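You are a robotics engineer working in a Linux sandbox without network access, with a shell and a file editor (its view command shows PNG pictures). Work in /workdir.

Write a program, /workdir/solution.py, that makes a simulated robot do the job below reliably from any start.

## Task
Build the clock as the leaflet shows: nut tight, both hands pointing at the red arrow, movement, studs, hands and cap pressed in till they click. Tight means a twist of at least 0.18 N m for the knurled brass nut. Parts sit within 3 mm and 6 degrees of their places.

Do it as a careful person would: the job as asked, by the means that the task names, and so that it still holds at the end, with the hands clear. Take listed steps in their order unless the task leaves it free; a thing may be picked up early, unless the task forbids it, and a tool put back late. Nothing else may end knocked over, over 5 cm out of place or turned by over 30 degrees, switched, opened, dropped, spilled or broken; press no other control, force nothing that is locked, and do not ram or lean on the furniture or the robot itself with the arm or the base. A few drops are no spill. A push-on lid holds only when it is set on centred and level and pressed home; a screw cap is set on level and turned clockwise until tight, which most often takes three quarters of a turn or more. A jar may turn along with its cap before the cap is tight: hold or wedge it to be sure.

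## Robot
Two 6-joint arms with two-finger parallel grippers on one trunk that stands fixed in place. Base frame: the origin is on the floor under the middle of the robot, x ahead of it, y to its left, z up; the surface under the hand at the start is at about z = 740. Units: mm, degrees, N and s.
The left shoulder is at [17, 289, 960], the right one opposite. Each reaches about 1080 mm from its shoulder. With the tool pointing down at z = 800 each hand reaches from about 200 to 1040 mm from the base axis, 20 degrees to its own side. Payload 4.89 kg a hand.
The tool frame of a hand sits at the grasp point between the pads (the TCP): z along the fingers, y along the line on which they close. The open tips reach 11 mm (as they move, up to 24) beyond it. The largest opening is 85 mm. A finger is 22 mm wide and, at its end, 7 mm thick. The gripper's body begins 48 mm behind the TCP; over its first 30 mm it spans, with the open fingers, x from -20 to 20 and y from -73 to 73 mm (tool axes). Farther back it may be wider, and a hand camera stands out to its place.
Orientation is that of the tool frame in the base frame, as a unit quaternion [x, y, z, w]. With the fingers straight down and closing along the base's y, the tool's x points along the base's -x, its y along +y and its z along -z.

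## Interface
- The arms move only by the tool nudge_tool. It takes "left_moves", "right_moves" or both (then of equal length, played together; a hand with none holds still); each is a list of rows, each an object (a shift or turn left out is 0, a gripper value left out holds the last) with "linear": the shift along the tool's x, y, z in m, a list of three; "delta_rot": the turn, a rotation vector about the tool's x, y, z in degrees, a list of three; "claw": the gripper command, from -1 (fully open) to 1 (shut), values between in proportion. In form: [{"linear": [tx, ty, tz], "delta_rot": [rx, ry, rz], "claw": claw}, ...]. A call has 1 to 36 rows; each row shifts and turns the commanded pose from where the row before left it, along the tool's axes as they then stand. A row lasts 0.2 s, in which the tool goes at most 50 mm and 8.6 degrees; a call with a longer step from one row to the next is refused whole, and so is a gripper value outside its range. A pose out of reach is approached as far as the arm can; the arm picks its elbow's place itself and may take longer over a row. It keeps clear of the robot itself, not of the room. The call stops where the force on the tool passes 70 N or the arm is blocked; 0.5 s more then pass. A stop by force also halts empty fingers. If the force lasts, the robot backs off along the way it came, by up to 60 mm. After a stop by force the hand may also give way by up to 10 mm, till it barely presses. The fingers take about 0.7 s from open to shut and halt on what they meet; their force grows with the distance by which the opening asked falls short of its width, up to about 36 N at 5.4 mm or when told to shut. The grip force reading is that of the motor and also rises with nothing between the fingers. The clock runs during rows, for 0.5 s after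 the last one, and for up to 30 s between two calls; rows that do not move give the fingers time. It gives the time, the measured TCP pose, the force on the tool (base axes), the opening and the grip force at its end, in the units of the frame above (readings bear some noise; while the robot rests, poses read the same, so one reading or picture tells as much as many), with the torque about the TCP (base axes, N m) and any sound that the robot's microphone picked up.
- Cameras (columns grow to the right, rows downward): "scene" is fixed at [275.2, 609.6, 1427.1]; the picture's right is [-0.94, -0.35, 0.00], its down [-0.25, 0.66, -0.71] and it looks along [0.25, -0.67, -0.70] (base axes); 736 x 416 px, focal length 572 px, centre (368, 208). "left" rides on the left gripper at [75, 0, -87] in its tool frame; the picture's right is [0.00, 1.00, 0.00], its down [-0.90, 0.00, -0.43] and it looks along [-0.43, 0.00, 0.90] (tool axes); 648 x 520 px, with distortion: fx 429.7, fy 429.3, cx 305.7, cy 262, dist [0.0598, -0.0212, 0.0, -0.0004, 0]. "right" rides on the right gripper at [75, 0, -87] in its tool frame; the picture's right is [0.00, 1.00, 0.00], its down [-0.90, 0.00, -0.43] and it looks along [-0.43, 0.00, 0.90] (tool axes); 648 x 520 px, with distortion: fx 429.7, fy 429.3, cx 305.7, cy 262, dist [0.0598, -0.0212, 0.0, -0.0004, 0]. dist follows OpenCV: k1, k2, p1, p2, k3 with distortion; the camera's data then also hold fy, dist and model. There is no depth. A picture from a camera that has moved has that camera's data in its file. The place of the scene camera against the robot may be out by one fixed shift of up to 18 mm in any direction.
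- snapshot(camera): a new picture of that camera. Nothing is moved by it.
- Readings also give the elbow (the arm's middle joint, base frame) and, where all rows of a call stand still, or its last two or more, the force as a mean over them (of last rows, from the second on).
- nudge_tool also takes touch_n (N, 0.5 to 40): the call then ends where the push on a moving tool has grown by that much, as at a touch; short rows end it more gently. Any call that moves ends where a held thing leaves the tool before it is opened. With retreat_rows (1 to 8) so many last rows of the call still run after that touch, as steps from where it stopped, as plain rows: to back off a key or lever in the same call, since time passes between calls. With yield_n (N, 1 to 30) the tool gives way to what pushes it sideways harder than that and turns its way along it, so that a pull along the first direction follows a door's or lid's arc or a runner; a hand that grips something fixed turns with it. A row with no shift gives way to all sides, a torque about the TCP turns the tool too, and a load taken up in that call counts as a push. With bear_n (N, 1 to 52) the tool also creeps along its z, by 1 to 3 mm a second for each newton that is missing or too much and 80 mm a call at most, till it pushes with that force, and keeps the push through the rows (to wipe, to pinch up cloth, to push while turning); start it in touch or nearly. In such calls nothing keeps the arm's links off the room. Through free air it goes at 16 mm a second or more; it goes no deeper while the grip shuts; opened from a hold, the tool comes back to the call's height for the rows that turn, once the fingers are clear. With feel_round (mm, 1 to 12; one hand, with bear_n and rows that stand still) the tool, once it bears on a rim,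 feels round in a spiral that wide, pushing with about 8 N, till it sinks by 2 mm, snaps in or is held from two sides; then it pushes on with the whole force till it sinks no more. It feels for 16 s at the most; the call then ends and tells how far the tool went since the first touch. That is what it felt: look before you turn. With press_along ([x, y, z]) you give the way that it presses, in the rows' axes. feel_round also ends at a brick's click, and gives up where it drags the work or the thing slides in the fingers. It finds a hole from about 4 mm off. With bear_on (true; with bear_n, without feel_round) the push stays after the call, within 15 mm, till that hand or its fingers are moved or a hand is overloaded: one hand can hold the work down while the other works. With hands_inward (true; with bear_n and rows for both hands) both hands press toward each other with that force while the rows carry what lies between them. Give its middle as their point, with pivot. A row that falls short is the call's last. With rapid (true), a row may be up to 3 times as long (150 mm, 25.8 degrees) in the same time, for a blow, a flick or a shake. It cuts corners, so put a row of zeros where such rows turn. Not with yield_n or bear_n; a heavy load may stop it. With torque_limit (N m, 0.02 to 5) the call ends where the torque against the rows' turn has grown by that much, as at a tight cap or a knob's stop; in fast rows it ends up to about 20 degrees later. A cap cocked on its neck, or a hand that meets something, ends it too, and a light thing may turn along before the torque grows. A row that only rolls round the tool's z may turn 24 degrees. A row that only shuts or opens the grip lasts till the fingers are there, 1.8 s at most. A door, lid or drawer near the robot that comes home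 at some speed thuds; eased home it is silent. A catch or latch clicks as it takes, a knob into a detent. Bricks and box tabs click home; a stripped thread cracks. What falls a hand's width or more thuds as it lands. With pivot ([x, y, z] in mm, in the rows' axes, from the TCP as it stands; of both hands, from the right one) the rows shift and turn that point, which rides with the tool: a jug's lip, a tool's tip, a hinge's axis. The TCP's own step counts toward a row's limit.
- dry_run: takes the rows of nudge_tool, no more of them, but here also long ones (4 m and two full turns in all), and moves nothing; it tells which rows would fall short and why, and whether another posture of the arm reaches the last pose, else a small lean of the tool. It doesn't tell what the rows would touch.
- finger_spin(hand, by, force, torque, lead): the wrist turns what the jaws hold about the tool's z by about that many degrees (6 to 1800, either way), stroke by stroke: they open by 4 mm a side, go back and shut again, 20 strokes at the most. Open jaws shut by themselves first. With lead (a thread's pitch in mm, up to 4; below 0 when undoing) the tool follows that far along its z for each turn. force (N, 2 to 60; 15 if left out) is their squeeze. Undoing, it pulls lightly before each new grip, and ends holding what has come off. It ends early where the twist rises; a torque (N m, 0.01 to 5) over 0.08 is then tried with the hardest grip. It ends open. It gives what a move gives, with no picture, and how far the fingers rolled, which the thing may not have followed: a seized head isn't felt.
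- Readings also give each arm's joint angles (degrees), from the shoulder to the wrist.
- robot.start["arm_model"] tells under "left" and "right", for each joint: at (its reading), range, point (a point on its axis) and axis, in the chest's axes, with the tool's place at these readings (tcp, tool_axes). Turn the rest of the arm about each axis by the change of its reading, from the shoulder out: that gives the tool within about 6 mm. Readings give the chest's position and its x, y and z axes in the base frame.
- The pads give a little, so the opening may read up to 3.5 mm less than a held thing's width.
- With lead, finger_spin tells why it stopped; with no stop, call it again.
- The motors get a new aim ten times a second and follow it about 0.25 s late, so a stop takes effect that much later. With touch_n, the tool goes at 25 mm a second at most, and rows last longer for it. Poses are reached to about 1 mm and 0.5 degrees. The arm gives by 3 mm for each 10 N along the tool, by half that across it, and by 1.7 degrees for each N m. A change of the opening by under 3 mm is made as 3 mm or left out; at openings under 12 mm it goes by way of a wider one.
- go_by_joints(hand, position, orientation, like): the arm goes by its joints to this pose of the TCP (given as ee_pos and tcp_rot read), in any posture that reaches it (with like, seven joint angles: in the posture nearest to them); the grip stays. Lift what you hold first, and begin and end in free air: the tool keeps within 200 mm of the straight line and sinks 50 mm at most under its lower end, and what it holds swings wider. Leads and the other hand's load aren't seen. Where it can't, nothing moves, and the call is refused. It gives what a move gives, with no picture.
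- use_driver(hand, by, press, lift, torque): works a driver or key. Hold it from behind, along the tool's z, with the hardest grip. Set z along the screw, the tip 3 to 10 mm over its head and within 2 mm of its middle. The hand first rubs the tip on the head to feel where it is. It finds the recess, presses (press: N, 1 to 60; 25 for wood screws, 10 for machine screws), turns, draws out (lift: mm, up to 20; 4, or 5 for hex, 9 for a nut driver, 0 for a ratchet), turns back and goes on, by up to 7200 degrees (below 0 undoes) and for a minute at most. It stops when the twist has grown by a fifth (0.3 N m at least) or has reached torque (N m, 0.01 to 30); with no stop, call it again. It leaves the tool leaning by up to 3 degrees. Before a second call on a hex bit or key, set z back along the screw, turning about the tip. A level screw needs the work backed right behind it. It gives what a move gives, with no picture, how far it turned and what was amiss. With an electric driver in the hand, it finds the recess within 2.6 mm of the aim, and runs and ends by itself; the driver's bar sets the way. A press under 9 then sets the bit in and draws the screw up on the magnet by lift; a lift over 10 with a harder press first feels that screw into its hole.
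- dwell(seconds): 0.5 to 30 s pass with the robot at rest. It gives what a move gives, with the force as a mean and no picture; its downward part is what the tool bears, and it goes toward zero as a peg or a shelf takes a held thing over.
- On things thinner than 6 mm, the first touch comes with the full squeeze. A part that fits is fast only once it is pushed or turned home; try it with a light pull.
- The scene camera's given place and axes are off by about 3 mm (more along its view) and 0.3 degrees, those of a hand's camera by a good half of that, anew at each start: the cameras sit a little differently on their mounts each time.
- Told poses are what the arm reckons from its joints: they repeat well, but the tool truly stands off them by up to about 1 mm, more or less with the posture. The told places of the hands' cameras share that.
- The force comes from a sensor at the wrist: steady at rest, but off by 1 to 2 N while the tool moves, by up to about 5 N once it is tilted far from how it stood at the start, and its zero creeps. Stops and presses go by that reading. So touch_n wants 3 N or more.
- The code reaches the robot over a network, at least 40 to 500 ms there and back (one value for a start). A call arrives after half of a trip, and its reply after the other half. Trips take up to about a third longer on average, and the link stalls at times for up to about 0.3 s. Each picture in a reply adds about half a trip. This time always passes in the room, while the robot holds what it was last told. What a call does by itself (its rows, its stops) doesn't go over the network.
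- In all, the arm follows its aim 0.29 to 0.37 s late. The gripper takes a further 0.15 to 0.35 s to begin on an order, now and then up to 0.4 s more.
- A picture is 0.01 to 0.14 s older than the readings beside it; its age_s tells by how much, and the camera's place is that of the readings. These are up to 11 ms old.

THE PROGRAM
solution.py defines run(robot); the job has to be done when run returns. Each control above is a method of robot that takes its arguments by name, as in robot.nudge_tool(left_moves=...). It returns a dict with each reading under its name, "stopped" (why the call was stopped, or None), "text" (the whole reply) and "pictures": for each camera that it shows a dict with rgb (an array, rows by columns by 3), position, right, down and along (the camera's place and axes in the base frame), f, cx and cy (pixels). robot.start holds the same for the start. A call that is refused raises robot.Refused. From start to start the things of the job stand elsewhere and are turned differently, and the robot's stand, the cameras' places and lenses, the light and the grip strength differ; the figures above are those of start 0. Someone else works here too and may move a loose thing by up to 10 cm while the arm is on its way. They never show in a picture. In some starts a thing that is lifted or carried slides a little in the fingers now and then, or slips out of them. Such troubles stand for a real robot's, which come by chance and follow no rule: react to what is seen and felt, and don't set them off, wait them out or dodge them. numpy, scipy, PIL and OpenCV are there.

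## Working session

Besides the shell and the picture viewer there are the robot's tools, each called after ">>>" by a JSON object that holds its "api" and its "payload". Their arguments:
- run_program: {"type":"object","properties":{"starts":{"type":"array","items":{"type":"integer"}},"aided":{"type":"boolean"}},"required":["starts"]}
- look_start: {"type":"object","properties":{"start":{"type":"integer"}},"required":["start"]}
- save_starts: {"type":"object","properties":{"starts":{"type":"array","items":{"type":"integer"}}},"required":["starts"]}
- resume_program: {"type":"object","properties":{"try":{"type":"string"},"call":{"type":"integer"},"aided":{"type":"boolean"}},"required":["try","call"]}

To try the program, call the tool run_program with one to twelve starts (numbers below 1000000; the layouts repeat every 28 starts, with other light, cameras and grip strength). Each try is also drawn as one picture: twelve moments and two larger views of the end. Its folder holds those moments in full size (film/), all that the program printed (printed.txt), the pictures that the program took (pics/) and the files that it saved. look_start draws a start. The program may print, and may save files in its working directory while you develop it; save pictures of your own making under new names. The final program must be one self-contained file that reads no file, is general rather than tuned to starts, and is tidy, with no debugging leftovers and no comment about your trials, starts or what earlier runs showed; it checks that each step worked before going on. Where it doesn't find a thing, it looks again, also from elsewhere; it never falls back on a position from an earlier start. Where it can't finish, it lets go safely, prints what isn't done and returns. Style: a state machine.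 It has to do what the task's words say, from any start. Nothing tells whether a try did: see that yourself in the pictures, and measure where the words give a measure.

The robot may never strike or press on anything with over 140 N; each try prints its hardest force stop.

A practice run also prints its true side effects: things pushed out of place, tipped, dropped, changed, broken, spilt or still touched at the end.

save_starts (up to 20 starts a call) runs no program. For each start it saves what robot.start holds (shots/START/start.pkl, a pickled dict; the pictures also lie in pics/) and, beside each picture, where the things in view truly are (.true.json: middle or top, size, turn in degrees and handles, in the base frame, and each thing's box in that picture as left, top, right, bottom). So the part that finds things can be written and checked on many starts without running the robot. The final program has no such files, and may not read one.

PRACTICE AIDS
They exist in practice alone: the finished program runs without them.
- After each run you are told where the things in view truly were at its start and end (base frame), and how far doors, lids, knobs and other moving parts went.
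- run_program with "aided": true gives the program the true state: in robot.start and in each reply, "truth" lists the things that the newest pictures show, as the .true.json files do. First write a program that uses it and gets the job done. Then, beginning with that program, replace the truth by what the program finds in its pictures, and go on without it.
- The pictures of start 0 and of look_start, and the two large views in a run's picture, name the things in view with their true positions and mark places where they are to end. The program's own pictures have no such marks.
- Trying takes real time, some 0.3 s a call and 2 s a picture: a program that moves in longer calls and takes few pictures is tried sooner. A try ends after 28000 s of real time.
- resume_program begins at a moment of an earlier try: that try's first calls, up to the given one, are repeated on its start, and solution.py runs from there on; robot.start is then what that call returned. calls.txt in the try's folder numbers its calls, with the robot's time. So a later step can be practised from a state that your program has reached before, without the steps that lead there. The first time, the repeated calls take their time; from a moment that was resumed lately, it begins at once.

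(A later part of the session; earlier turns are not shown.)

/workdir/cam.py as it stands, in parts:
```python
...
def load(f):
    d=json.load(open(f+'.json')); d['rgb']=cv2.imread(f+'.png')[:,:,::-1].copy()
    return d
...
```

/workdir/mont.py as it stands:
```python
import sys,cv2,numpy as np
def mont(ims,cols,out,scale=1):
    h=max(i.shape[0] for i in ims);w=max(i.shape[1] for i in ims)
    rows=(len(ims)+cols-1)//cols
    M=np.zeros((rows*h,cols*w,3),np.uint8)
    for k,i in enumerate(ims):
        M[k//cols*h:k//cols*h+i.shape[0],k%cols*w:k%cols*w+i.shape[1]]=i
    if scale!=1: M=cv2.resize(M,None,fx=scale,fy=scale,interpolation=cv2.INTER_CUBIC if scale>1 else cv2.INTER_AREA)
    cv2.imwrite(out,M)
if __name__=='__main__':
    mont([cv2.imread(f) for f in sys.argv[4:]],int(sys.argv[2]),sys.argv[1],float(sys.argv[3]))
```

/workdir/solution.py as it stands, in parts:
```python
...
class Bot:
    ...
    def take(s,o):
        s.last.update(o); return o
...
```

```bash
cd /workdir; df -h . | tail -1; mkdir -p src
cat > src/a_geometry.py <<'E'
"""Builds the resin clock in the order of its leaflet.

Lengths are in mm and angles in degrees, in the base frame unless said otherwise.
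A pose is a 4 x 4 matrix. A part's z axis points up when it sits in the clock.
"""
import itertools
from dataclasses import dataclass

import cv2
import numpy as np
from scipy.optimize import least_squares
from scipy.spatial.transform import Rotation

X, Y, Z = np.eye(3)
TABLE = 740.0
HANDS = ("left", "right")
SIDE = {"left": 1.0, "right": -1.0}
OTHER = {"left": "right", "right": "left"}


# ---------------------------------------------------------------- geometry

def unit(v):
    return np.asarray(v, float) / np.linalg.norm(v)


def turn(axis, degrees):
    return cv2.Rodrigues(np.asarray(axis, float) * np.radians(degrees))[0]


def turn_vector(matrix):
    return Rotation.from_matrix(matrix).as_rotvec(degrees=True)


def angle_between(a, b):
    return float(np.degrees(np.arccos(np.clip(unit(a) @ unit(b), -1, 1))))


def wrapped(degrees):
    return (degrees + 180.0) % 360.0 - 180.0


def heading(degrees):
    return np.array([np.cos(np.radians(degrees)), np.sin(np.radians(degrees)), 0.0])


def bearing(v):
    return float(np.degrees(np.arctan2(v[1], v[0])))


def frame(z, x):
    """The axes with this z, and with x as near to the given one as can be."""
    z = unit(z)
    x = unit(x - z * (z @ x))
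    return np.column_stack([x, np.cross(z, x), z])


def pose(position=(0, 0, 0), axes=None):
    out = np.eye(4)
    out[:3, 3] = position
    if axes is not None:
        out[:3, :3] = axes
    return out


def shifted(at, by):
    return pose(at[:3, 3] + by, at[:3, :3])


def carry(at, points):
    return np.asarray(points, float) @ at[:3, :3].T + at[:3, 3]


def inverse(at):
    return pose(-at[:3, :3].T @ at[:3, 3], at[:3, :3].T)


def level_distance(a, b):
    return float(np.hypot(a[0] - b[0], a[1] - b[1]))


def lathe(*profile, sides=32):
    """Corner points of a convex turned piece with this (radius, z) profile."""
    a = np.linspace(0, 2 * np.pi, sides, endpoint=False)
    return np.vstack([np.column_stack([r * np.cos(a), r * np.sin(a), np.full(sides, z)])
                      for r, z in profile])


def prism(outline, *levels):
    return np.array([(x, y, z) for z in levels for x, y in outline], float)


def block(xs, ys, zs):
    return np.array(list(itertools.product(xs, ys, zs)), float)


# ---------------------------------------------------------------- the kit

DIAL_RADIUS, DIAL_HEIGHT = 95.0, 16.0
HOLE_RING, HOLE_CHAMFER = 77.0, 1.2
RACK_SIZE, RACK_PITCH = np.array([126.0, 84.0, 18.0]), 42.0
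HEAD, PIN = 12.0, 8.0
CASE_HEIGHT, BUSH_TOP, TUBE_TOP, SPINDLE_TOP = 16.0, 32.0, 39.5, 52.0
CASE_OUTLINE = [(18, -6), (18, 6), (6, 18), (-14, 18), (-18, 14), (-18, -14), (-14, -18), (6, -18)]


@dataclass(frozen=True, eq=False)
class Kind:
    """One sort of part: its look, its convex pieces and the round piece that it is held by."""
    name: str
    colour: str
    pieces: tuple
    width: float
    middle: float
    pin: float = 0.0
    keyed: bool = False

    @property
    def points(self):
        return np.vstack(self.pieces)


def stud(name, colour, width, pin):
    r, p = width / 2, pin / 2
    return Kind(name, colour, (lathe((r - 0.3, 0), (r, 0.4), (r, HEAD - 1.5), (r - 1.2, HEAD)),
                               lathe((p, 0), (p, 0.8 - PIN), (p - 0.7, -PIN), sides=20)),
                width, HEAD / 2, pin)


def clock_hand(name, width, blade, length):
    tip = [(length - blade / 2 + blade / 2 * np.cos(a), blade / 2 * np.sin(a))
           for a in np.linspace(-np.pi / 2, np.pi / 2, 9)]
    return Kind(name, "dark", (lathe((width / 2, 0), (width / 2, 6)),
                               prism([(0, blade / 2), (0, -blade / 2)] + tip, 0.5, 4.5)),
                width, 3.0, keyed=True)


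MOVEMENT = Kind("movement", "works", (prism(CASE_OUTLINE, 0.3, CASE_HEIGHT - 0.3),
                                      lathe((4.4, CASE_HEIGHT), (4.4, BUSH_TOP), sides=16),
                                      lathe((3.6, BUSH_TOP), (3.6, TUBE_TOP), sides=16),
                                      lathe((2.1, TUBE_TOP), (2.1, SPINDLE_TOP), sides=12)),
                9.0, CASE_HEIGHT / 2, keyed=True)
COVER = Kind("cover", "yellow", (lathe((28.5, 0), (28.5, 9.2), (27.7, 10), sides=48),), 57.0, 5.0)
WASHER = Kind("washer", "steel", (lathe((11.8, 0), (11.8, 3)),), 23.6, 1.5)
NUT = Kind("nut", "brass", (lathe((14, 0), (14, 8)),), 28.0, 4.0)
TEAL = stud("teal stud", "teal", 21.0, 8.6)
ORANGE = stud("orange stud", "orange", 15.6, 6.3)
HOUR = clock_hand("hour hand", 16.0, 10.0, 44.0)
MINUTE = clock_hand("minute hand", 14.0, 8.0, 63.0)
CAP = Kind("cap", "red", (lathe((6.8, 0), (6.8, 10.8), (5.8, 12)),), 13.6, 6.0)
KINDS = (MOVEMENT, COVER, WASHER, NUT, TEAL, ORANGE, HOUR, MINUTE, CAP)


@dataclass(eq=False)
class Part:
    kind: Kind
    pose: np.ndarray
    misfit: float = 0.0

    @property
    def middle(self):
        return carry(self.pose, Z * self.kind.middle)

    @property
    def axis(self):
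        return self.pose[:3, 2]

    @property
    def tilt(self):
        return angle_between(self.axis, Z)

    @property
    def points(self):
        return carry(self.pose, self.kind.points)


def hole_places(dial):
    """The twelve stud holes at the dial's top, clockwise from the arrow (the dial's x axis)."""
    return carry(dial, [HOLE_RING * heading(-30 * k) + DIAL_HEIGHT * Z for k in range(12)])


def hole_kind(k):
    return TEAL if k % 3 == 0 else ORANGE


# ---------------------------------------------------------------- the gripper

CAMERA_PLACE = np.array([75.0, 0.0, -87.0])
FINGER_HALF_WIDTH = 11.0


def tip_reach(gap):
    """How far the finger tips stand beyond the TCP at this opening."""
    return float(np.sqrt(57.15 ** 2 - (gap / 2 - 6) ** 2) - 32.85)


def finger_pieces(gap):
    """Convex pieces that cover the fingers as the hand's camera sees them, in tool axes."""
    tip, g = tip_reach(gap), gap / 2
    pad = block((-11, 11), (g, g + 7.5), (tip - 38, tip))
    back = np.vstack([block((-8, 8), (g + 5, g + 14.5), (tip - 4,)),
                      block((-14, 14), (g + 1, g + 20), (tip - 36,))])
    links = np.vstack([block((-14, 14), (g + 1, g + 42), (tip - 36,)),
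                       block((-20, 20), (min(g, 8), 80), (-52,))])
    return [piece * (1, sign, 1) for sign in (1, -1) for piece in (pad, back, links)]
E
cat > src/b_vision.py <<'E'


# ---------------------------------------------------------------- pictures

def log_colours(rgb):
    """Redness, yellowness and lightness of each pixel; the first two don't change in shade."""
    r, g, b = np.moveaxis(np.log(rgb + 4.0), -1, 0)
    return np.stack([r - g, g - b, g])


def least(*terms):
    return np.minimum.reduce(terms)


def darkness(red, yellow, light):
    return least(-0.42 - light - red, -0.45 - 0.35 * (light + red) - 2.2 * yellow + 0 * red, 0.25 - np.abs(red + 0.15))


# Each rule is positive on its colour; the arguments are taken against the table's wood.
COLOURS = {
    "teal": lambda red, yellow, light: -0.40 - red,
    "orange": lambda red, yellow, light: least(red - 0.25, yellow + 0.07, 0.22 + 0.55 * red - yellow),
    "red": lambda red, yellow, light: least(red - 0.42, 0.02 - yellow + 0.08 * red),
    "yellow": lambda red, yellow, light: least(yellow - 0.15, 0.05 + 0.6 * yellow - red),
    "brass": lambda red, yellow, light: least(yellow - 0.22, 0.6 * yellow - 0.05 - red),
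    "steel": lambda red, yellow, light: least(-0.10 - yellow - 0.5 * red, red + 0.35, light + 0.9),
    "pale": lambda red, yellow, light: least(-0.15 - yellow, red + 0.35, light + 0.55),
    "dark": darkness,
    "works": lambda red, yellow, light: np.maximum.reduce([
        darkness(red, yellow, light), least(yellow - 0.2, 0.9 * yellow - red),
        least(-0.14 - yellow, -0.05 - red, red + 0.3)]),
}


class View:
    """One picture of a hand's camera, freed of distortion, with the place it was taken from."""

    def __init__(self, picture, hand, tool, gap, wood=None):
        self.hand, self.tool = hand, tool
        self.lens = np.array([[picture["f"], 0, picture["cx"]],
                              [0, picture["fy"], picture["cy"]], [0, 0, 1.0]])
        rgb = cv2.undistort(np.ascontiguousarray(picture["rgb"]), self.lens,
                            np.array(picture["dist"], float))
        self.rgb = cv2.GaussianBlur(rgb.astype(np.float32), (0, 0), 0.7)
        self.told = pose(picture["position"], frame(np.array(picture["along"], float),
                                                    np.array(picture["right"], float)))
        self.correct(np.zeros(6))
        self.gap = gap
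        self.clear = self.clear_pixels(5)
        self.logs = log_colours(self.rgb)
        self.wood = np.median(self.logs[:, self.clear], axis=1) if wood is None else wood
        self.scores = {}

    def correct(self, fix):
        """Applies the error of the camera's mount: a shift in tool axes and a turn of its own."""
        self.position = self.told[:3, 3] + self.tool[:3, :3] @ fix[:3]
        self.axes = self.told[:3, :3] @ turn(fix[3:], 1.0)
        self.matrix = self.lens @ self.axes.T

    def clear_pixels(self, margin):
        """The pixels that lie within the picture and that the fingers don't cover."""
        cover = np.ones(self.rgb.shape[:2], np.uint8)
        cover[8:-8, 9:-9] = 0
        fingers = self.paint([carry(self.tool, piece) for piece in finger_pieces(self.gap)])
        return (cover | cv2.dilate(fingers, np.ones((2 * margin + 1,) * 2, np.uint8))) == 0

    def project(self, points):
        p = (np.asarray(points, float) - self.position) @ self.matrix.T
        return p[..., :2] / np.maximum(p[..., 2:], 1.0)

    def on_level(self, pixel, z):
        ray = np.linalg.solve(self.matrix, [pixel[0], pixel[1], 1.0])
        return self.position + ray * (z - self.position[2]) / min(ray[2], -0.05)

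    def pixel_size(self, point):
        return max(float((point - self.position) @ self.axes[:, 2]), 1.0) / self.lens[0, 0]

    def sees(self, points):
        u, v = np.moveaxis(np.rint(self.project(points)).astype(int), -1, 0)
        rows, columns = self.clear.shape
        return self.clear[np.clip(v, 0, rows - 1), np.clip(u, 0, columns - 1)]

    def paint(self, pieces):
        canvas = np.zeros(self.rgb.shape[:2], np.uint8)
        for piece in pieces:
            hull = cv2.convexHull(np.clip(self.project(piece), -4000, 4000).astype(np.float32))
            cv2.fillConvexPoly(canvas, np.rint(hull * 16).astype(np.int32), 1, shift=4)
        return canvas

    def score(self, colour):
        if colour not in self.scores:
            against_wood = self.logs - self.wood[:, None, None]
            self.scores[colour] = COLOURS[colour](*against_wood).astype(np.float32)
        return self.scores[colour]

    def flatten(self, image, corner, size, step):
        """The image as it lies on the level of corner, with columns along x and rows along y."""
        to_pixels = self.matrix @ np.column_stack([X * step, Y * step, corner - self.position])
        return cv2.warpPerspective(image, to_pixels, size, flags=cv2.INTER_LINEAR | cv2.WARP_INVERSE_MAP)

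    def blobs(self, colour, z):
        """Place on level z and area of each patch of this colour."""
        mask = ((self.score(colour) > 0) & self.clear).astype(np.uint8)
        mask = cv2.morphologyEx(mask, cv2.MORPH_OPEN, np.ones((3, 3), np.uint8))
        for contour in cv2.findContours(mask, cv2.RETR_CCOMP, cv2.CHAIN_APPROX_NONE)[0]:
            m = cv2.moments(contour)
            if m["m00"] > 12 and cv2.contourArea(contour, True) < 0:
                place = self.on_level((m["m10"] / m["m00"], m["m01"] / m["m00"]), z)
                yield place, (m["m00"] + 0.5 * len(contour)) * self.pixel_size(place) ** 2


# ---------------------------------------------------------------- fitting outlines

class EdgeMap:
    """Signed distance in mm to the edge of a colour, in the piece of a view round a point."""

    def __init__(self, view, colour, point, reach):
        self.view, self.step = view, view.pixel_size(point)
        half = int(min(reach / self.step * 1.3, 330)) + 6
        self.zoom = 3 if half < 60 else 2
        self.corner = np.rint(view.project(point)) - half
        window = np.array([[1 / self.zoom, 0, self.corner[0]], [0, 1 / self.zoom, self.corner[1]]])
        score = cv2.warpAffine(view.score(colour), window, (2 * half * self.zoom,) * 2,
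                               flags=cv2.INTER_LINEAR | cv2.WARP_INVERSE_MAP, borderValue=-1)
        mask = cv2.medianBlur((score > 0).astype(np.uint8), 5)
        for contour in cv2.findContours(mask, cv2.RETR_LIST, cv2.CHAIN_APPROX_SIMPLE)[0]:
            area = cv2.contourArea(contour, True) * (self.step / self.zoom) ** 2
            if 0 < area < 130:
                cv2.drawContours(mask, [contour], -1, 1, -1)
        outside = cv2.distanceTransform(1 - mask, cv2.DIST_L2, 5)
        inside = cv2.distanceTransform(mask, cv2.DIST_L2, 5)
        signed = np.clip(np.where(mask > 0, 0.5 - inside, outside - 0.5), -500, 500)
        self.field = cv2.GaussianBlur((signed * self.step / self.zoom).astype(np.float32), (0, 0), 1.0)

    def distance(self, points):
        at = ((self.view.project(points) - self.corner) * self.zoom).astype(np.float32)
        at = at.reshape(-1, points.shape[-2], 2)
        return cv2.remap(self.field, at[..., 0], at[..., 1], cv2.INTER_LINEAR,
                         borderMode=cv2.BORDER_REPLICATE).reshape(points.shape[:-1]).astype(float)


def outline(view, pieces, spacing):
    """Points of the pieces that lie on their joint outline in the view."""
    hulls, rims = [], []
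    for piece in pieces:
        pixels = view.project(piece)
        order = cv2.convexHull(pixels.astype(np.float32), returnPoints=False).ravel()
        ring = np.r_[order, order[0]]
        edges = np.diff(pixels[ring], axis=0)
        lengths = np.hypot(*edges.T) + 1e-9
        run = np.r_[0, np.cumsum(lengths)]
        marks = np.linspace(0, run[-1], max(8, int(run[-1] / spacing)), endpoint=False)
        rims.append(np.column_stack([np.interp(marks, run, piece[ring, i]) for i in range(3)]))
        normals = np.column_stack([edges[:, 1], -edges[:, 0]]) / lengths[:, None]
        hulls.append((normals, (normals * pixels[order]).sum(1)))
    kept = []
    for i, rim in enumerate(rims):
        pixels, free = view.project(rim), np.ones(len(rim), bool)
        for j, (normals, offsets) in enumerate(hulls):
            if j != i:
                free &= (pixels @ normals.T - offsets).max(1) > 0.5
        kept.append(rim[free])
    return np.vstack(kept)


def moved_by(at, pivot, change):
    """The pose shifted by change[:3] and turned about the pivot by change[3:]."""
    spin = turn(change[3:], 1.0)
    return pose(pivot + change[:3] + spin @ (at[:3, 3] - pivot), spin @ at[:3, :3])


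def fit_outline(part, maps, freedom, hidden=None, rounds=10):
    """Moves the part till its outline lies on the edges in the maps.

    Each row of freedom is a shift and turn (six numbers) by which the part is likely to be out.
    The result's misfit runs from 0 (all of the outline found) to 1 (none of it).
    """
    kind, pivot = part.kind, part.middle
    freedom = np.array(freedom, float).reshape(-1, 6)
    size = np.linalg.norm(kind.points - Z * kind.middle, axis=1).max()
    probes = 0.3 / (np.linalg.norm(freedom[:, :3], axis=1) + np.linalg.norm(freedom[:, 3:], axis=1) * size / 57)
    amounts = np.zeros(len(freedom))
    for i in range(rounds + 1):
        at = moved_by(part.pose, pivot, amounts @ freedom)
        pieces = [carry(at, piece) for piece in kind.pieces]
        nearby = [np.eye(4)] + [moved_by(part.pose, pivot, amounts @ freedom + row * probe) @ inverse(at)
                                for row, probe in zip(freedom, probes) if i < rounds]
        found, widths = [], []
        for edges in maps:
            points = outline(edges.view, pieces, max(1.5, size / 16 / edges.step))
            points = points[edges.view.sees(points)]
            if hidden is not None and len(points):
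                points = points[~hidden(edges.view, points)]
            if len(points):
                found.append(edges.distance(np.stack([carry(near, points) for near in nearby])))
                widths.append(np.full(len(points), 0.3 + 0.5 * edges.step))
        if sum(map(len, widths)) < 10:
            return Part(kind, at, 1.0)
        found, widths = np.hstack(found), np.concatenate(widths)
        errors = found[0]
        if i == rounds:
            loose = 2 * widths if rounds else 6 * widths
            return Part(kind, at, float(np.mean(errors ** 2 / (errors ** 2 + loose ** 2))))
        slopes = (found[1:] - errors).T / probes
        soft = widths * max(1.0, 6.0 * 0.7 ** i)
        weights = 1 / (1 + (errors / soft) ** 2) / (3 * widths) ** 2
        system = slopes.T @ (slopes * weights[:, None]) + np.eye(len(amounts))
        amounts = amounts - np.linalg.solve(system, slopes.T @ (errors * weights) + amounts)


def freedoms(shifts=(), turns=()):
    return [np.r_[s, 0, 0, 0] for s in shifts] + [np.r_[0, 0, 0, t] for t in turns]


def resting_poses(kind, place):
    """The ways in which a part of this kind may rest with its middle over the place."""
    def at(axes, z):
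        return pose(np.array([place[0], place[1], z]) - axes[:, 2] * kind.middle, axes)

    def on_table(axes, lift=0.0):
        return at(axes, TABLE + lift - ((kind.points - Z * kind.middle) @ axes[2]).min())

    upright, upside_down = np.eye(3), frame(-Z, X)
    if kind is MOVEMENT:
        return [on_table(turn(Z, a)) for a in range(0, 360, 15)] + [
            on_table(frame(heading(a), Z) @ turn(Z, b)) for a in range(0, 360, 20) for b in (0, 90, 180, 270, 45, -45)]
    if kind in (HOUR, MINUTE):
        along = kind.points[:, 0].max() * 0.36
        return [shifted(on_table(turn(Z, a), lift), -along * heading(a))
                for a in range(0, 360, 10) for lift in (0, 16)]
    poses = [on_table(upright, lift) for lift in (0, 10, 17)]
    if kind.pin or kind is CAP:
        poses += [on_table(frame(heading(a), Z), lift) for a in range(0, 360, 30) for lift in (0, 14)]
    if kind.pin:
        poses += [on_table(upside_down, lift) for lift in (0, 14)]
    return poses


def fit_part(kind, place, views, hidden=None):
    """The pose that best explains what the views show round the place."""
    size = np.linalg.norm(kind.points - Z * kind.middle, axis=1).max()
    maps = [EdgeMap(view, kind.colour, place, size + 14) for view in views]
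    slide = freedoms([8 * X, 8 * Y, (5 if len(maps) > 1 else 0.5) * Z])
    guesses = [fit_outline(Part(kind, at), maps, slide, hidden, 0) for at in resting_poses(kind, place)]
    guesses.sort(key=lambda guess: guess.misfit)
    fits = []
    for guess in guesses[:14 if kind is MOVEMENT else 8]:
        turns = [25 * Z] if kind.keyed or guess.tilt > 45 and guess.tilt < 135 else []
        if kind.pin:
            turns += [20 * np.cross(guess.axis, Z)] if turns else [4 * X, 4 * Y]
        fit = fit_outline(guess, maps, slide + freedoms(turns=turns), hidden)
        fit.misfit += 0.03 * max(0.0, TABLE - 1.5 - fit.points[:, 2].min())
        fits.append(fit)
    return min(fits, key=lambda fit: fit.misfit)
E
cat > dev.py <<'E'
import glob,json,pickle,time,sys
for f in sorted(glob.glob('/workdir/src/[a-y]*.py')): exec(compile(open(f).read(),f,'exec'))
from mont import mont
np.set_printoptions(precision=2,suppress=True,linewidth=200)
def loadview(f,hand,wood=None):
    d=json.load(open(f+'.json')); d['rgb']=cv2.imread(f+'.png')[:,:,::-1].copy()
    return View(d,hand,pose(d['tcp'],Rotation.from_quat(d['rot']).as_matrix()),d['gap'],wood)
def survey_views(run):
    vs=[]
    for h in HANDS:
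        first=loadview(f'{run}/{h[0].upper()}0',h)
        vs+=[first]+[loadview(f'{run}/{h[0].upper()}{k}',h,first.wood) for k in (1,2)]
    return vs
def truth(s): return json.load(open(f'/workdir/shots/{s%28}/pics/000_scene.true.json'))['things']
def crop(view,point,reach,parts=(),colour=None,size=240):
    c=view.project(point);half=reach/view.pixel_size(point);k=size/2/half
    M=np.array([[k,0,size/2-k*c[0]],[0,k,size/2-k*c[1]]])
    im=np.uint8(np.clip(cv2.warpAffine(view.rgb,M,(size,size),flags=cv2.INTER_CUBIC),0,255))[:,:,::-1].copy()
    if colour:
        m=np.uint8(cv2.warpAffine(view.score(colour),M,(size,size),borderValue=-1)>0)
        cv2.drawContours(im,cv2.findContours(m,cv2.RETR_LIST,cv2.CHAIN_APPROX_NONE)[0],-1,(255,255,255),1)
    for p in parts:
        pts=outline(view,[carry(p.pose,q) for q in p.kind.pieces],4/k)
        for q,ok in zip(view.project(pts),view.sees(pts)): cv2.circle(im,tuple(int(round(x)) for x in M@np.r_[q,1]),1,(255,0,0) if ok else (0,255,255),-1)
    return im
E
cat > t.py <<'E'
exec(open('dev.py').read())
d='runs/005_start0/'
wl=loadview(d+'mov0','left').wood; wr=loadview(d+'r0','right').wood
ims=[]
for kind,place,names,r in [(MOVEMENT,(713,139,758),['mov0','mov1','mov2','mov3'],45),(ORANGE,(496,138,748),['st0','st2','rack'],18),(TEAL,(454,76,750),['st2','st0'],18),(COVER,(690,269,745),['cov','mov2'],40),(WASHER,(709,-291,758),['w0','w1','h2'],18),(CAP,(661,-339,746),['w0','w1'],18),(HOUR,(683,-192,759),['h0','h1','h2'],45),(MINUTE,(695,-234,759),['h0','h1','w1'],55),(NUT,(403,-306,744),['r0'],22),(ORANGE,(436,-141,750),['s3'],18)]:
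    right=names[0][0] in 'wh' or names[0] in('r0','s3')
    vs=[loadview(d+n,'right' if right else 'left',wr if right else wl) for n in names]
    t=time.time();p=fit_part(kind,np.array(place,float),vs)
    print(kind.name,p.pose[:3,3],p.axis,p.pose[:3,0],'%.2f'%p.misfit,'%.2fs'%(time.time()-t))
    ims+=[crop(v,p.middle,r,[p],kind.colour,300) for v in vs]
mont(ims,6,'v/a.png')
E
python3 t.py
```

```text
/dev/vda        252G  1.8G   80G   3% /
movement [698.26 137.72 757.91] [1.   0.04 0.  ] [ 0.04 -1.    0.  ] 0.30 1.45s
orange stud [494.44 136.86 748.7 ] [ 0.69  0.72 -0.07] [0.06 0.05 1.  ] 0.26 0.30s
teal stud [454.45  75.34 747.61] [0.01 0.03 1.  ] [ 1.   -0.   -0.01] 0.14 0.23s
cover [689.22 269.08 742.98] [0. 0. 1.] [1. 0. 0.] 0.03 0.10s
washer [ 707.88 -292.9   758.18] [0. 0. 1.] [1. 0. 0.] 0.36 0.07s
cap [ 676.59 -348.67  741.66] [0. 0. 1.] [1. 0. 0.] 0.20 0.14s
hour hand [ 664.45 -197.07  755.01] [0. 0. 1.] [0.99 0.16 0.  ] 0.19 0.38s
minute hand [ 672.57 -240.98  752.69] [0. 0. 1.] [0.99 0.17 0.  ] 0.16 0.66s
nut [ 403.22 -308.61  739.96] [0. 0. 1.] [1. 0. 0.] 0.12 0.03s
orange stud [ 433.52 -142.69  751.87] [ 0.04 -0.01 -1.  ] [1.   0.   0.04] 0.11 0.13s
```

View /workdir/v/a.png

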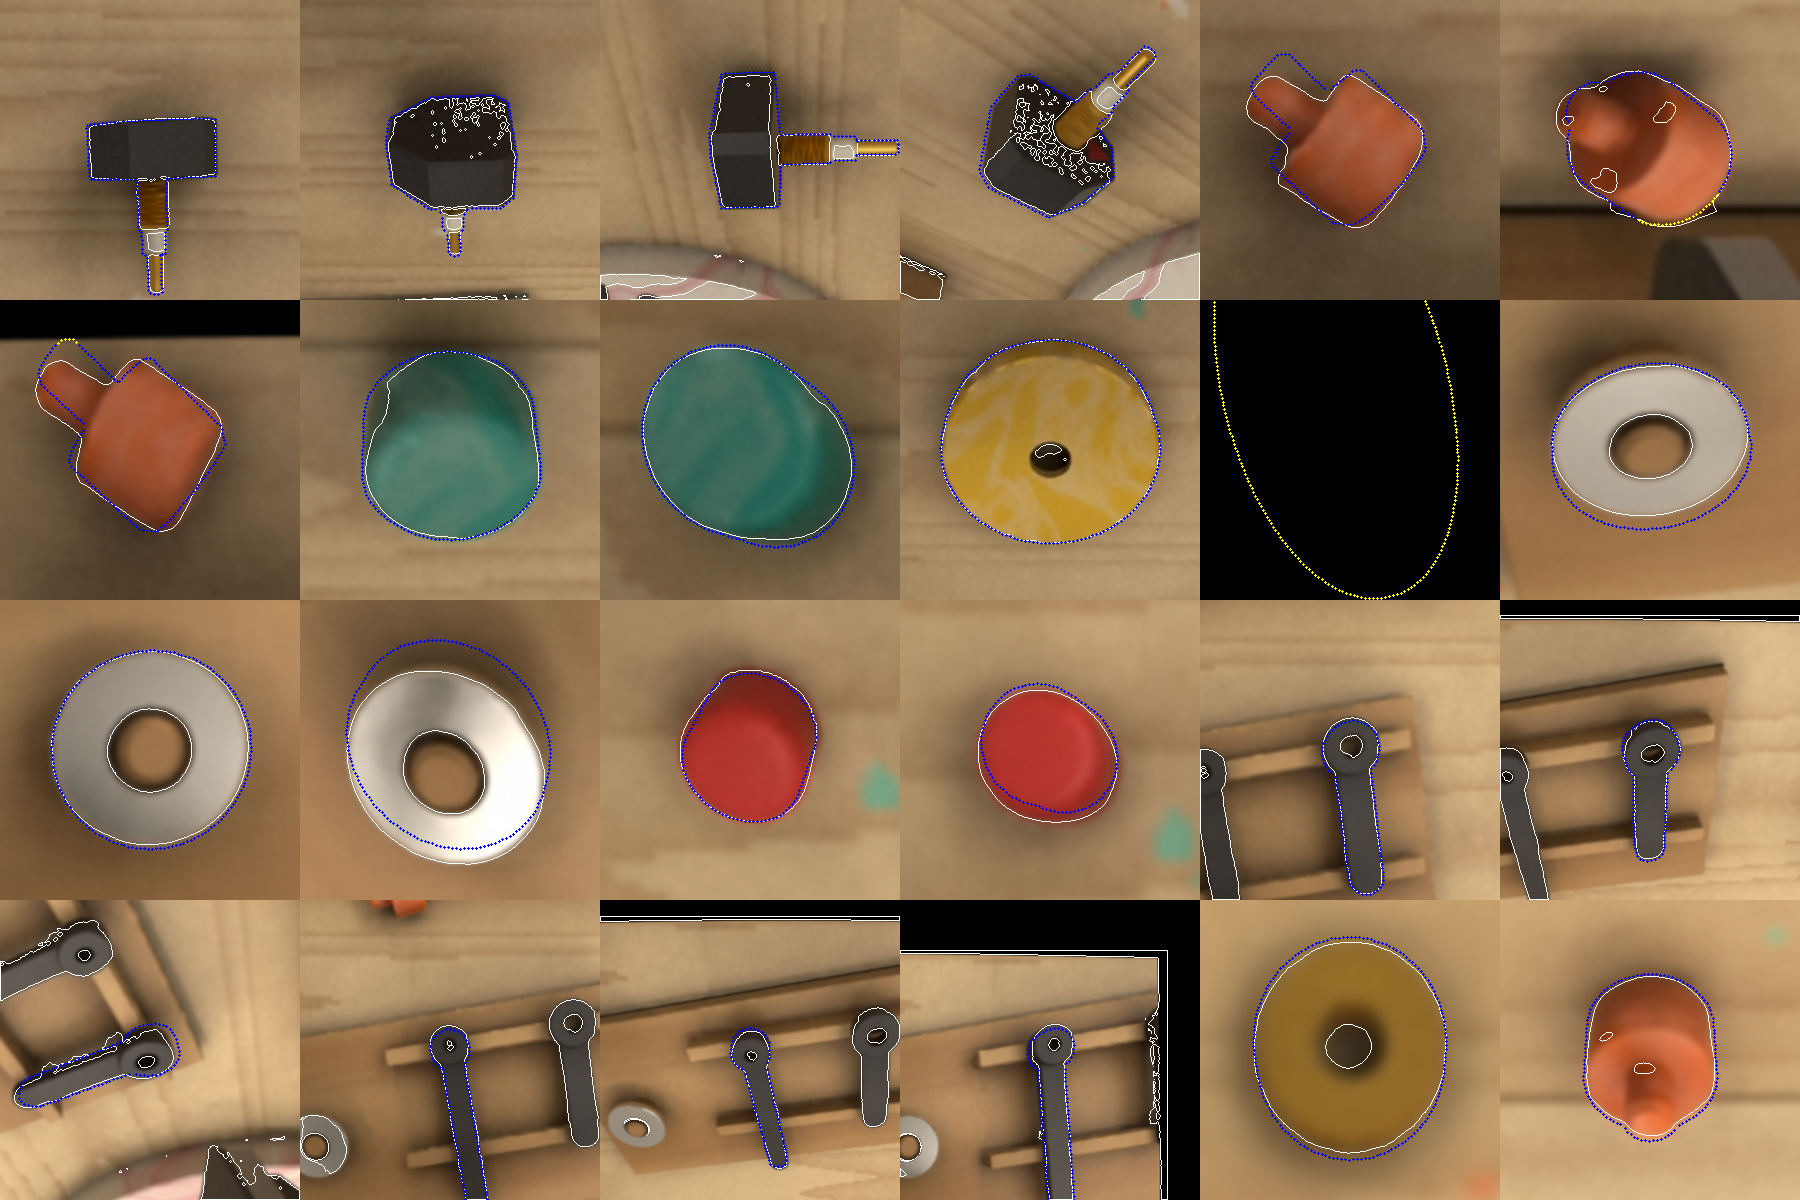

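```bash
cd /workdir; cat > src/c_dial.py <<'E'


# ---------------------------------------------------------------- the dial

ARROW_RING = 48.5


def hole_sightings(view, dial, slack=4.0):
    """The stud holes that show empty in the view, as {number: pixel of the hole's middle}."""
    step, found = 0.2, {}
    for k, place in enumerate(hole_places(dial) - HOLE_CHAMFER * Z):
        radius = hole_kind(k).pin / 2 + 0.15
        half = radius + slack + 1
        corner, n = place - half * (X + Y), int(2 * half / step)
        if not view.sees([place + (radius + 1) * heading(a) for a in range(0, 360, 60)]).all():
            continue
        patch = view.flatten(view.rgb, corner, (n, n), step)[..., 0]
        low, high = np.percentile(patch, [2, 70])
        if low > 0.62 * high:
            continue
        dark = (patch < (low + high) / 2).astype(np.uint8)
        _, _, stats, centres = cv2.connectedComponentsWithStats(dark)
        for (x, y, w, h, area), centre in zip(stats[1:], centres[1:]):
            whole = x > 0 and y > 0 and x + w < n and y + h < n
            round_ = abs(w - h) * step < 1.2 and area > 0.7 * w * h
            if whole and round_ and abs(np.sqrt(area / np.pi) * step - radius) < 0.5:
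                found[k] = view.project(corner + step * np.r_[centre, 0])
    return found


def rim_sightings(view, dial, slack=6.0):
    """Pixels of the dial's upper edge, where it stands against the table."""
    top = carry(dial, DIAL_HEIGHT * Z)
    radii = np.arange(DIAL_RADIUS - slack, DIAL_RADIUS + slack, 0.25)
    pixels = []
    for a in range(0, 360, 4):
        line = top + radii[:, None] * heading(a)
        if (view.position - line[0]) @ heading(a) > 0 or not view.sees(line[::8]).all():
            continue
        at = view.project(line).astype(np.float32)[None]
        score = cv2.remap(view.score("pale"), at[..., 0], at[..., 1], cv2.INTER_LINEAR)[0]
        pale = np.flatnonzero(score > 0)
        if len(pale) > 6 and pale[-1] < len(radii) - 4 and len(pale) == pale[-1] + 1:
            pixels.append(at[0, pale[-1]] / 2 + at[0, pale[-1] + 1] / 2)
    return pixels


def arrow_bearing(views, top):
    """The way from the dial's middle to its red arrow, or None where that doesn't show."""
    bearings = [bearing(place - top) for view in views for place, area in view.blobs("red", top[2])
                if abs(level_distance(place, top) - ARROW_RING) < 7 and 85 < area < 220]
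    if not bearings:
        return None
    return bearings[0] + float(np.median(wrapped(np.array(bearings) - bearings[0])))


def refine_dial(dial, views, slack=4.0):
    """The dial's pose from its holes and rim, or None if it doesn't show within slack of there."""
    holes = [(view, k, pixel) for view in views for k, pixel in hole_sightings(view, dial, slack).items()]
    rim = [(view, pixel) for view in views for pixel in rim_sightings(view, dial, slack + 2)]
    if len(holes) < 2 and len(rim) < 10:
        return None
    rim_from = np.array([view.position for view, _ in rim]).reshape(-1, 3)
    rim_rays = np.array([view.on_level(pixel, TABLE) for view, pixel in rim]).reshape(-1, 3) - rim_from

    def placed(x):
        return pose([dial[0, 3] + x[0], dial[1, 3] + x[1], TABLE + x[2]], turn(Z, x[3]) @ dial[:3, :3])

    def errors(x):
        at = placed(x)
        places = hole_places(at) - HOLE_CHAMFER * Z
        of_holes = [(view.on_level(pixel, places[k, 2]) - places[k])[:2] / 0.15 for view, k, pixel in holes]
        points = rim_from + rim_rays * ((at[2, 3] + DIAL_HEIGHT - rim_from[:, 2]) / rim_rays[:, 2])[:, None]
        of_rim = (np.hypot(*(points - at[:3, 3])[:, :2].T) - DIAL_RADIUS) / 0.8
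        return np.concatenate(of_holes + [of_rim, x / (8.0, 8.0, 0.7, 3.0)])

    start = least_squares(errors, np.zeros(4), loss="soft_l1").x
    result = least_squares(errors, start, loss="cauchy")
    if np.mean(np.abs(result.fun[:-4]) < 2.0) < 0.6:
        return None
    return placed(result.x)


def find_dial(views):
    """Searches the table for a pale disc with bare wood round it and a red arrow on it."""
    corner, size, step = np.array([200.0, -600.0, TABLE + DIAL_HEIGHT]), (225, 300), 4.0
    pale, seen = np.zeros(size[::-1], np.float32), np.zeros(size[::-1], np.float32)
    for view in views:
        pale += view.flatten(((view.score("pale") > 0) & view.clear).astype(np.float32), corner, size, step)
        seen += view.flatten(view.clear.astype(np.float32), corner, size, step)
    radius = np.hypot(*np.mgrid[-28:29, -28:29]) * step
    disc, ring = (radius > 30) & (radius < DIAL_RADIUS - 2), (radius > DIAL_RADIUS + 3) & (radius < 112)
    kernel = (disc / disc.sum() - ring / ring.sum()).astype(np.float32)
    match = cv2.filter2D((pale + 0.05) / (seen + 0.1), -1, kernel)
    for _ in range(3):
        row, column = np.unravel_index(np.argmax(match), match.shape)
        if match[row, column] < 0.4:
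            break
        cv2.circle(match, (int(column), int(row)), 12, 0, -1)
        top = corner + step * np.array([column, row, 0])
        way = arrow_bearing(views, top)
        dial = None if way is None else refine_dial(pose(top - DIAL_HEIGHT * Z, turn(Z, way)), views, 8.0)
        if dial is not None:
            way = arrow_bearing(views, carry(dial, DIAL_HEIGHT * Z))
            return refine_dial(dial if way is None else pose(dial[:3, 3], turn(Z, way)), views)
    return None


def mount_error(dial, views):
    """The error of a hand camera's given place and axes, from the dial's holes in several views."""
    sightings = [hole_sightings(view, dial, 7.0) for view in views]
    if sum(len(found) >= 5 for found in sightings) < 3:
        return None

    def errors(x):
        places = hole_places(pose(dial[:3, 3] * (1, 1, 0) + TABLE * Z + x[6:9], turn(Z, x[9]) @ dial[:3, :3]))
        out = [x[:6] / (3.0, 3.0, 3.0, 0.25, 0.25, 0.25), x[8:9] / 0.3]
        for view, found in zip(views, sightings):
            view.correct(x[:6])
            out += [(view.project(places[k] - HOLE_CHAMFER * Z) - pixel) / 0.5 for k, pixel in found.items()]
        return np.concatenate(out)

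    result = least_squares(errors, np.zeros(10), loss="soft_l1")
    return result.x[:6] if np.median(np.abs(result.fun)) < 1.0 else None
E
cat > src/e_motion.py <<'E'


# ---------------------------------------------------------------- the arms

ROW_SHIFT, ROW_TURN, MOST_ROWS = 46.0, 8.3, 36
FULL_GAP = 85.0


class Trouble(Exception):
    """A step didn't work out; the job goes on from a new look at the table."""


class Arm:
    """Kinematics of one arm, from the model that the robot gives."""

    JOINTS = [0, 1, 3, 4, 5, 6]

    def __init__(self, model, chest):
        self.zero = np.array(model["at"], float)[self.JOINTS]
        self.limits = np.array(model["range"], float)[self.JOINTS] + (6, -6)
        self.limits[2, 0] = 14.0
        self.limits[4] = 18.0, 162.0
        self.points = carry(chest, model["point"])[self.JOINTS]
        self.axes = np.array([unit(chest[:3, :3] @ model["axis"][j]) for j in self.JOINTS])
        tool_x, _, tool_z = np.array(model["tool_axes"], float)
        self.tool = chest @ pose(model["tcp"], frame(tool_z, tool_x))

    def forward(self, angles):
        """The tool's pose, and a point and the axis of each joint."""
        chain, points, axes = np.eye(4), [], []
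        for point, axis, angle in zip(self.points, self.axes, angles - self.zero):
            points.append(carry(chain, point))
            axes.append(chain[:3, :3] @ axis)
            spin = turn(axis, angle)
            chain = chain @ pose(point - spin @ point, spin)
        return chain @ self.tool, np.array(points), np.array(axes)

    def solve(self, goal):
        """Joint angles for the pose, in the posture of the start, or None if it is out of reach."""
        angles = self.zero.copy()
        for whole in (False, True):
            for _ in range(25):
                at, points, axes = self.forward(angles)
                if whole:
                    askew = cv2.Rodrigues(goal[:3, :3] @ at[:3, :3].T)[0].ravel()
                else:
                    askew = np.cross(at[:3, 2], goal[:3, 2])
                error = np.r_[goal[:3, 3] - at[:3, 3], 400 * askew]
                if np.linalg.norm(error) < (0.5 if whole else 10.0):
                    break
                slopes = np.vstack([np.cross(axes, at[:3, 3] - points).T, 400 * axes.T])
                change = np.degrees(np.linalg.solve(slopes.T @ slopes + 200 * np.eye(6), slopes.T @ error))
                angles += change * min(1.0, 25 / np.abs(change).max())
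            else:
                return None
            roll = bearing(at[:3, :3].T @ goal[:3, 0]) * np.sign(axes[5] @ at[:3, 2])
            angles[5] = wrapped(angles[5] + (0 if whole else roll))
        return angles if np.all((angles > self.limits[:, 0]) & (angles < self.limits[:, 1])) else None


def claw_for(gap):
    return float(np.clip(1 - 2 * gap / FULL_GAP, -1, 1))


def between(a, b, share):
    spin = turn(turn_vector(a[:3, :3].T @ b[:3, :3]), share)
    return pose(a[:3, 3] + share * (b[:3, 3] - a[:3, 3]), a[:3, :3] @ spin)


def row_count(a, b, shift=ROW_SHIFT):
    """How many rows it takes from one pose to the other, not rounded."""
    return max(np.linalg.norm(b[:3, 3] - a[:3, 3]) / shift,
               np.linalg.norm(turn_vector(a[:3, :3].T @ b[:3, :3])) / ROW_TURN)


def straight(a, b, shift=ROW_SHIFT):
    n = max(1, int(np.ceil(row_count(a, b, shift))))
    return [between(a, b, (i + 1) / n) for i in range(n)]


class Rig:
    """The robot's hands and cameras. It keeps the pose that each hand was last told to take."""

    def __init__(self, robot):
        self.robot, self.readings = robot, dict(robot.start)
        chest = pose(robot.start["chest position"], np.array(robot.start["chest axes"], float).T)
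        self.arms = {hand: Arm(robot.start["arm_model"][hand], chest) for hand in HANDS}
        self.aim = {hand: self.tool(hand) for hand in HANDS}
        self.aim_age = dict.fromkeys(HANDS, 5)
        self.mount = {hand: np.zeros(6) for hand in HANDS}
        self.wood = dict.fromkeys(HANDS)
        self.sounds = ""

    def tool(self, hand):
        return pose(self.readings[hand + "_ee_pos"], Rotation.from_quat(self.readings[hand + "_tcp_rot"]).as_matrix())

    def angles(self, hand):
        return np.array(self.readings[hand + "_joint angles"], float)[Arm.JOINTS]

    def gap(self, hand):
        return self.readings[hand + "_finger_gap"]

    def force(self, hand):
        return np.array(self.readings[hand + "_wrist_force"], float)

    def call(self, control, **arguments):
        try:
            reply = getattr(self.robot, control)(**arguments)
        except self.robot.Refused as refusal:
            raise Trouble(f"{control} was refused: {refusal}") from None
        self.readings.update(reply)
        self.sounds += reply["text"]
        return reply

    def snapshot(self, hand):
        picture = self.call("snapshot", camera=hand)["pictures"][hand]
        view = View(picture, hand, self.tool(hand), self.gap(hand), self.wood[hand])
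        view.correct(self.mount[hand])
        self.wood[hand] = view.wood
        return view

    def forget_aim(self, hand):
        self.aim[hand], self.aim_age[hand] = self.tool(hand), 1

    def follow(self, paths, gaps=None, **options):
        """Plays lists of poses, a row each, and tells why the call stopped early, if it did."""
        gaps = gaps or {}
        length = max(map(len, paths.values()))
        for first in range(0, length, MOST_ROWS):
            moves = {}
            for hand, path in paths.items():
                moves[hand + "_moves"] = rows = []
                for i in range(first, min(length, first + MOST_ROWS)):
                    goal = path[min(i, len(path) - 1)]
                    step = inverse(self.aim[hand]) @ goal
                    rows.append({"linear": (step[:3, 3] / 1000).round(7).tolist(),
                                 "delta_rot": turn_vector(step[:3, :3]).round(5).tolist()})
                    self.aim[hand] = goal
                if hand in gaps and first == 0:
                    rows[0]["claw"] = claw_for(gaps[hand])
            stopped = self.call("nudge_tool", **moves, **options)["stopped"]
            for hand in paths:
                self.reconcile(hand, bool(stopped) or "bear_n" in options)
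            if stopped:
                return stopped
        return None

    def reconcile(self, hand, lost):
        """After a stop the aim starts anew at the reading, and then settles over the next moves."""
        if lost or row_count(self.aim[hand], self.tool(hand), 25.0) > 0.25:
            self.forget_aim(hand)
        else:
            self.aim_age[hand] += 1
            self.aim[hand] = between(self.aim[hand], self.tool(hand), 1 / min(self.aim_age[hand], 8))

    def grip(self, hand, gap):
        self.call("nudge_tool", **{hand + "_moves": [{"claw": claw_for(gap)}]})
        return self.gap(hand)

    def slide(self, hand, goal, shift=ROW_SHIFT, gap=None, **options):
        return self.follow({hand: straight(self.aim[hand], goal, shift)},
                           None if gap is None else {hand: gap}, **options)

    def route(self, hand, goal, height):
        """A way to the goal: up to the height, across with each joint turning evenly, and down."""
        arm, start = self.arms[hand], self.aim[hand]
        above_start = shifted(start, Z * max(0.0, height - start[2, 3]))
        above_goal = shifted(goal, Z * max(0.0, height - goal[2, 3]))
        first, last = self.angles(hand), arm.solve(goal)
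        if last is None:
            raise Trouble(f"the {hand} hand can't reach {goal[:3, 3].round()}")
        askew = [inverse(arm.forward(q)[0]) @ at for q, at in ((first, start), (last, goal))]
        n = max(1, int(np.ceil(max(row_count(above_start, above_goal), np.abs(last - first)[3:].max() / 12))))
        while True:
            across = [pose(between(above_start, above_goal, t)[:3, 3],
                           (arm.forward(first + t * (last - first))[0] @ between(*askew, t))[:3, :3])
                      for t in np.arange(1, n + 1) / n]
            longest = max(row_count(a, b) for a, b in zip([above_start] + across, across))
            if longest < 1.02:
                break
            n = max(n + 1, int(n * longest))
        up = straight(start, above_start) if height > start[2, 3] + 1 else []
        down = straight(above_goal, goal) if height > goal[2, 3] + 1 else []
        return up + across + down

    def travel(self, goals, height=0.0, gaps=None):
        """Takes one hand or both to poses in free air."""
        for _ in range(2):
            stopped = self.follow({hand: self.route(hand, goal, height) for hand, goal in goals.items()}, gaps)
            if all(row_count(self.tool(hand), goal, 12.0) < 0.3 for hand, goal in goals.items()):
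                return
            if stopped:
                raise Trouble(f"a move was stopped: {stopped}")
        raise Trouble("a hand didn't get to its place")


def tool_axes(yaw, lean=0.0):
    """Fingers down, the camera behind them as seen along the yaw, the tips leaning ahead."""
    return turn(Z, yaw) @ turn(Y, -lean) @ np.diag([-1.0, 1.0, -1.0])
E
cat > src/z_dev.py <<'E'


# ---- development harness (not part of the final program)
import pickle as _pickle, json as _json, time as _time
np.set_printoptions(precision=2, suppress=True, linewidth=220)


class _Recorder:
    def __init__(self, robot):
        self.robot, self.Refused, self.start, self.n = robot, robot.Refused, robot.start, 0
        self.file = open("log.pkl", "wb")
        self.store("start", {}, robot.start)

    def store(self, name, kw, reply):
        out = dict(reply)
        out["pictures"] = {c: dict(p, rgb=cv2.imencode(".png", p["rgb"])[1]) for c, p in reply.get("pictures", {}).items()}
        _pickle.dump((name, kw, out), self.file); self.file.flush()

    def __getattr__(self, name):
        def call(**kw):
            reply = getattr(self.robot, name)(**kw)
            self.n += 1
            self.store(name, kw, reply)
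            return reply
        return call


_run = run


def run(robot):
    import builtins, traceback
    recorder, out, plain = _Recorder(robot), open("notes.txt", "w"), print
    def to_file(*a, **k):
        plain(f"[{recorder.n}]", *a, file=out); out.flush()
    globals()["print"] = to_file
    t = _time.time()
    try:
        _run(recorder)
    except Exception:
        to_file(traceback.format_exc())
        plain("CRASH", traceback.format_exc()[-300:])
    plain("real time %.0f s, cpu %.0f s" % (_time.time() - t, _time.process_time()))
E
cat > build.sh <<'E'
#!/bin/bash
# build.sh [extra file]: dev build; build.sh final: without the harness
cd /workdir
if [ "$1" = final ]; then cat src/[a-y]*.py > solution.py; else cat src/[a-y]*.py $1 src/z_dev.py > solution.py; fi
python3 -m py_compile solution.py
E
chmod +x build.sh
cat > t.py <<'E'
exec(open('dev.py').read())
for s in range(1,13):
    vs=survey_views(f'runs/006_start{s}');t=time.time()
    D=find_dial(vs);T=truth(s)[0]
    print(s,D[:3,3]-T['centre']+8*Z,'%.1f'%wrapped(bearing(D[:3,0])-T['yaw']-90),'%.2fs'%(time.time()-t))
for s in [0,4,12]:
  for h in HANDS:
    w=loadview(f'runs/005_start0/{"mov0" if h=="left" else "r0"}',h).wood if s==0 else loadview(f'runs/006_start{s}/{h[0].upper()}0',h).wood
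    vs=[loadview(f'runs/008_start{s}/{h}{k}',h,w) for k in range(7)]
    D=find_dial(vs[:3]);fix=mount_error(D,vs);print(s,h,fix,mount_error(D,[vs[0],vs[1],vs[5]]))
    for v in vs:v.correct(fix)
    D=refine_dial(D,vs);top=carry(D,16*Z)
    print('   ',D[:3,3],[round(np.median([level_distance(v.on_level(p,top[2]),top) for p in rim_sightings(v,D)]),2) for v in vs],[len(rim_sightings(v,D)) for v in vs],[(round(level_distance(p,top),1),int(a)) for v in vs[:3] for p,a in v.blobs('red',top[2]) if level_distance(p,top)<90])
    pickle.dump(fix,open(f'fix{s}{h}.pkl','wb'))
E
python3 t.py
```

```text
1 [ 0.24 -3.29  3.18] 0.2 0.33s
2 [-1.2  -0.83  0.89] -0.1 0.30s
3 [-0.18 -0.07  1.19] -0.2 0.27s
4 [-1.89  0.59  1.24] -0.7 0.37s
5 [-1.82 -0.22 -0.8 ] -0.6 0.28s
6 [ 0.26 -3.01 -2.9 ] 0.4 0.25s
7 [-0.31 -0.38  4.35] -0.0 0.32s
8 [-2.25 -0.93 -1.03] -0.4 0.29s
9 [-0.3   2.37 -1.04] -0.3 0.27s
10 [-0.21 -1.11  3.54] -0.0 0.29s
11 [-0.51 -1.74 -1.56] 0.0 0.27s
12 [ 1.32 -0.14 -1.31] -0.3 0.28s
0 left [ 0.13 -0.86  0.63 -0.06  0.13  0.03] [ 0.24 -0.56  0.75 -0.12  0.07  0.14]
    [657.21 -22.38 738.54] [np.float64(94.63), np.float64(94.63), np.float64(94.87), np.float64(94.63), np.float64(94.63), np.float64(94.88), np.float64(94.63)] [83, 82, 82, 72, 67, 55, 53] [(48.6, 130), (48.3, 146), (48.6, 139)]Traceback (most recent call last):
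  File "/workdir/t.py", line 10, in <module>
    D=find_dial(vs[:3]);fix=mount_error(D,vs);print(s,h,fix,mount_error(D,[vs[0],vs[1],vs[5]]))
                            ~~~~~~~~~~~^^^^^^
  File "/workdir/src/c_dial.py", line 111, in mount_error
    sightings = [hole_sightings(view, dial, 7.0) for view in views]
                 ~~~~~~~~~~~~~~^^^^^^^^^^^^^^^^^
  File "/workdir/src/c_dial.py", line 11, in hole_sightings
    for k, place in enumerate(hole_places(dial) - HOLE_CHAMFER * Z):
                              ~~~~~~~~~~~^^^^^^
  File "/workdir/src/a_geometry.py", line 179, in hole_places
    return carry(dial, [HOLE_RING * heading(-30 * k) + DIAL_HEIGHT * Z for k in range(12)])
  File "/workdir/src/a_geometry.py", line 71, in carry
    return np.asarray(points, float) @ at[:3, :3].T + at[:3, 3]
                                       ~~^^^^^^^^
TypeError: 'NoneType' object is not subscriptable
```

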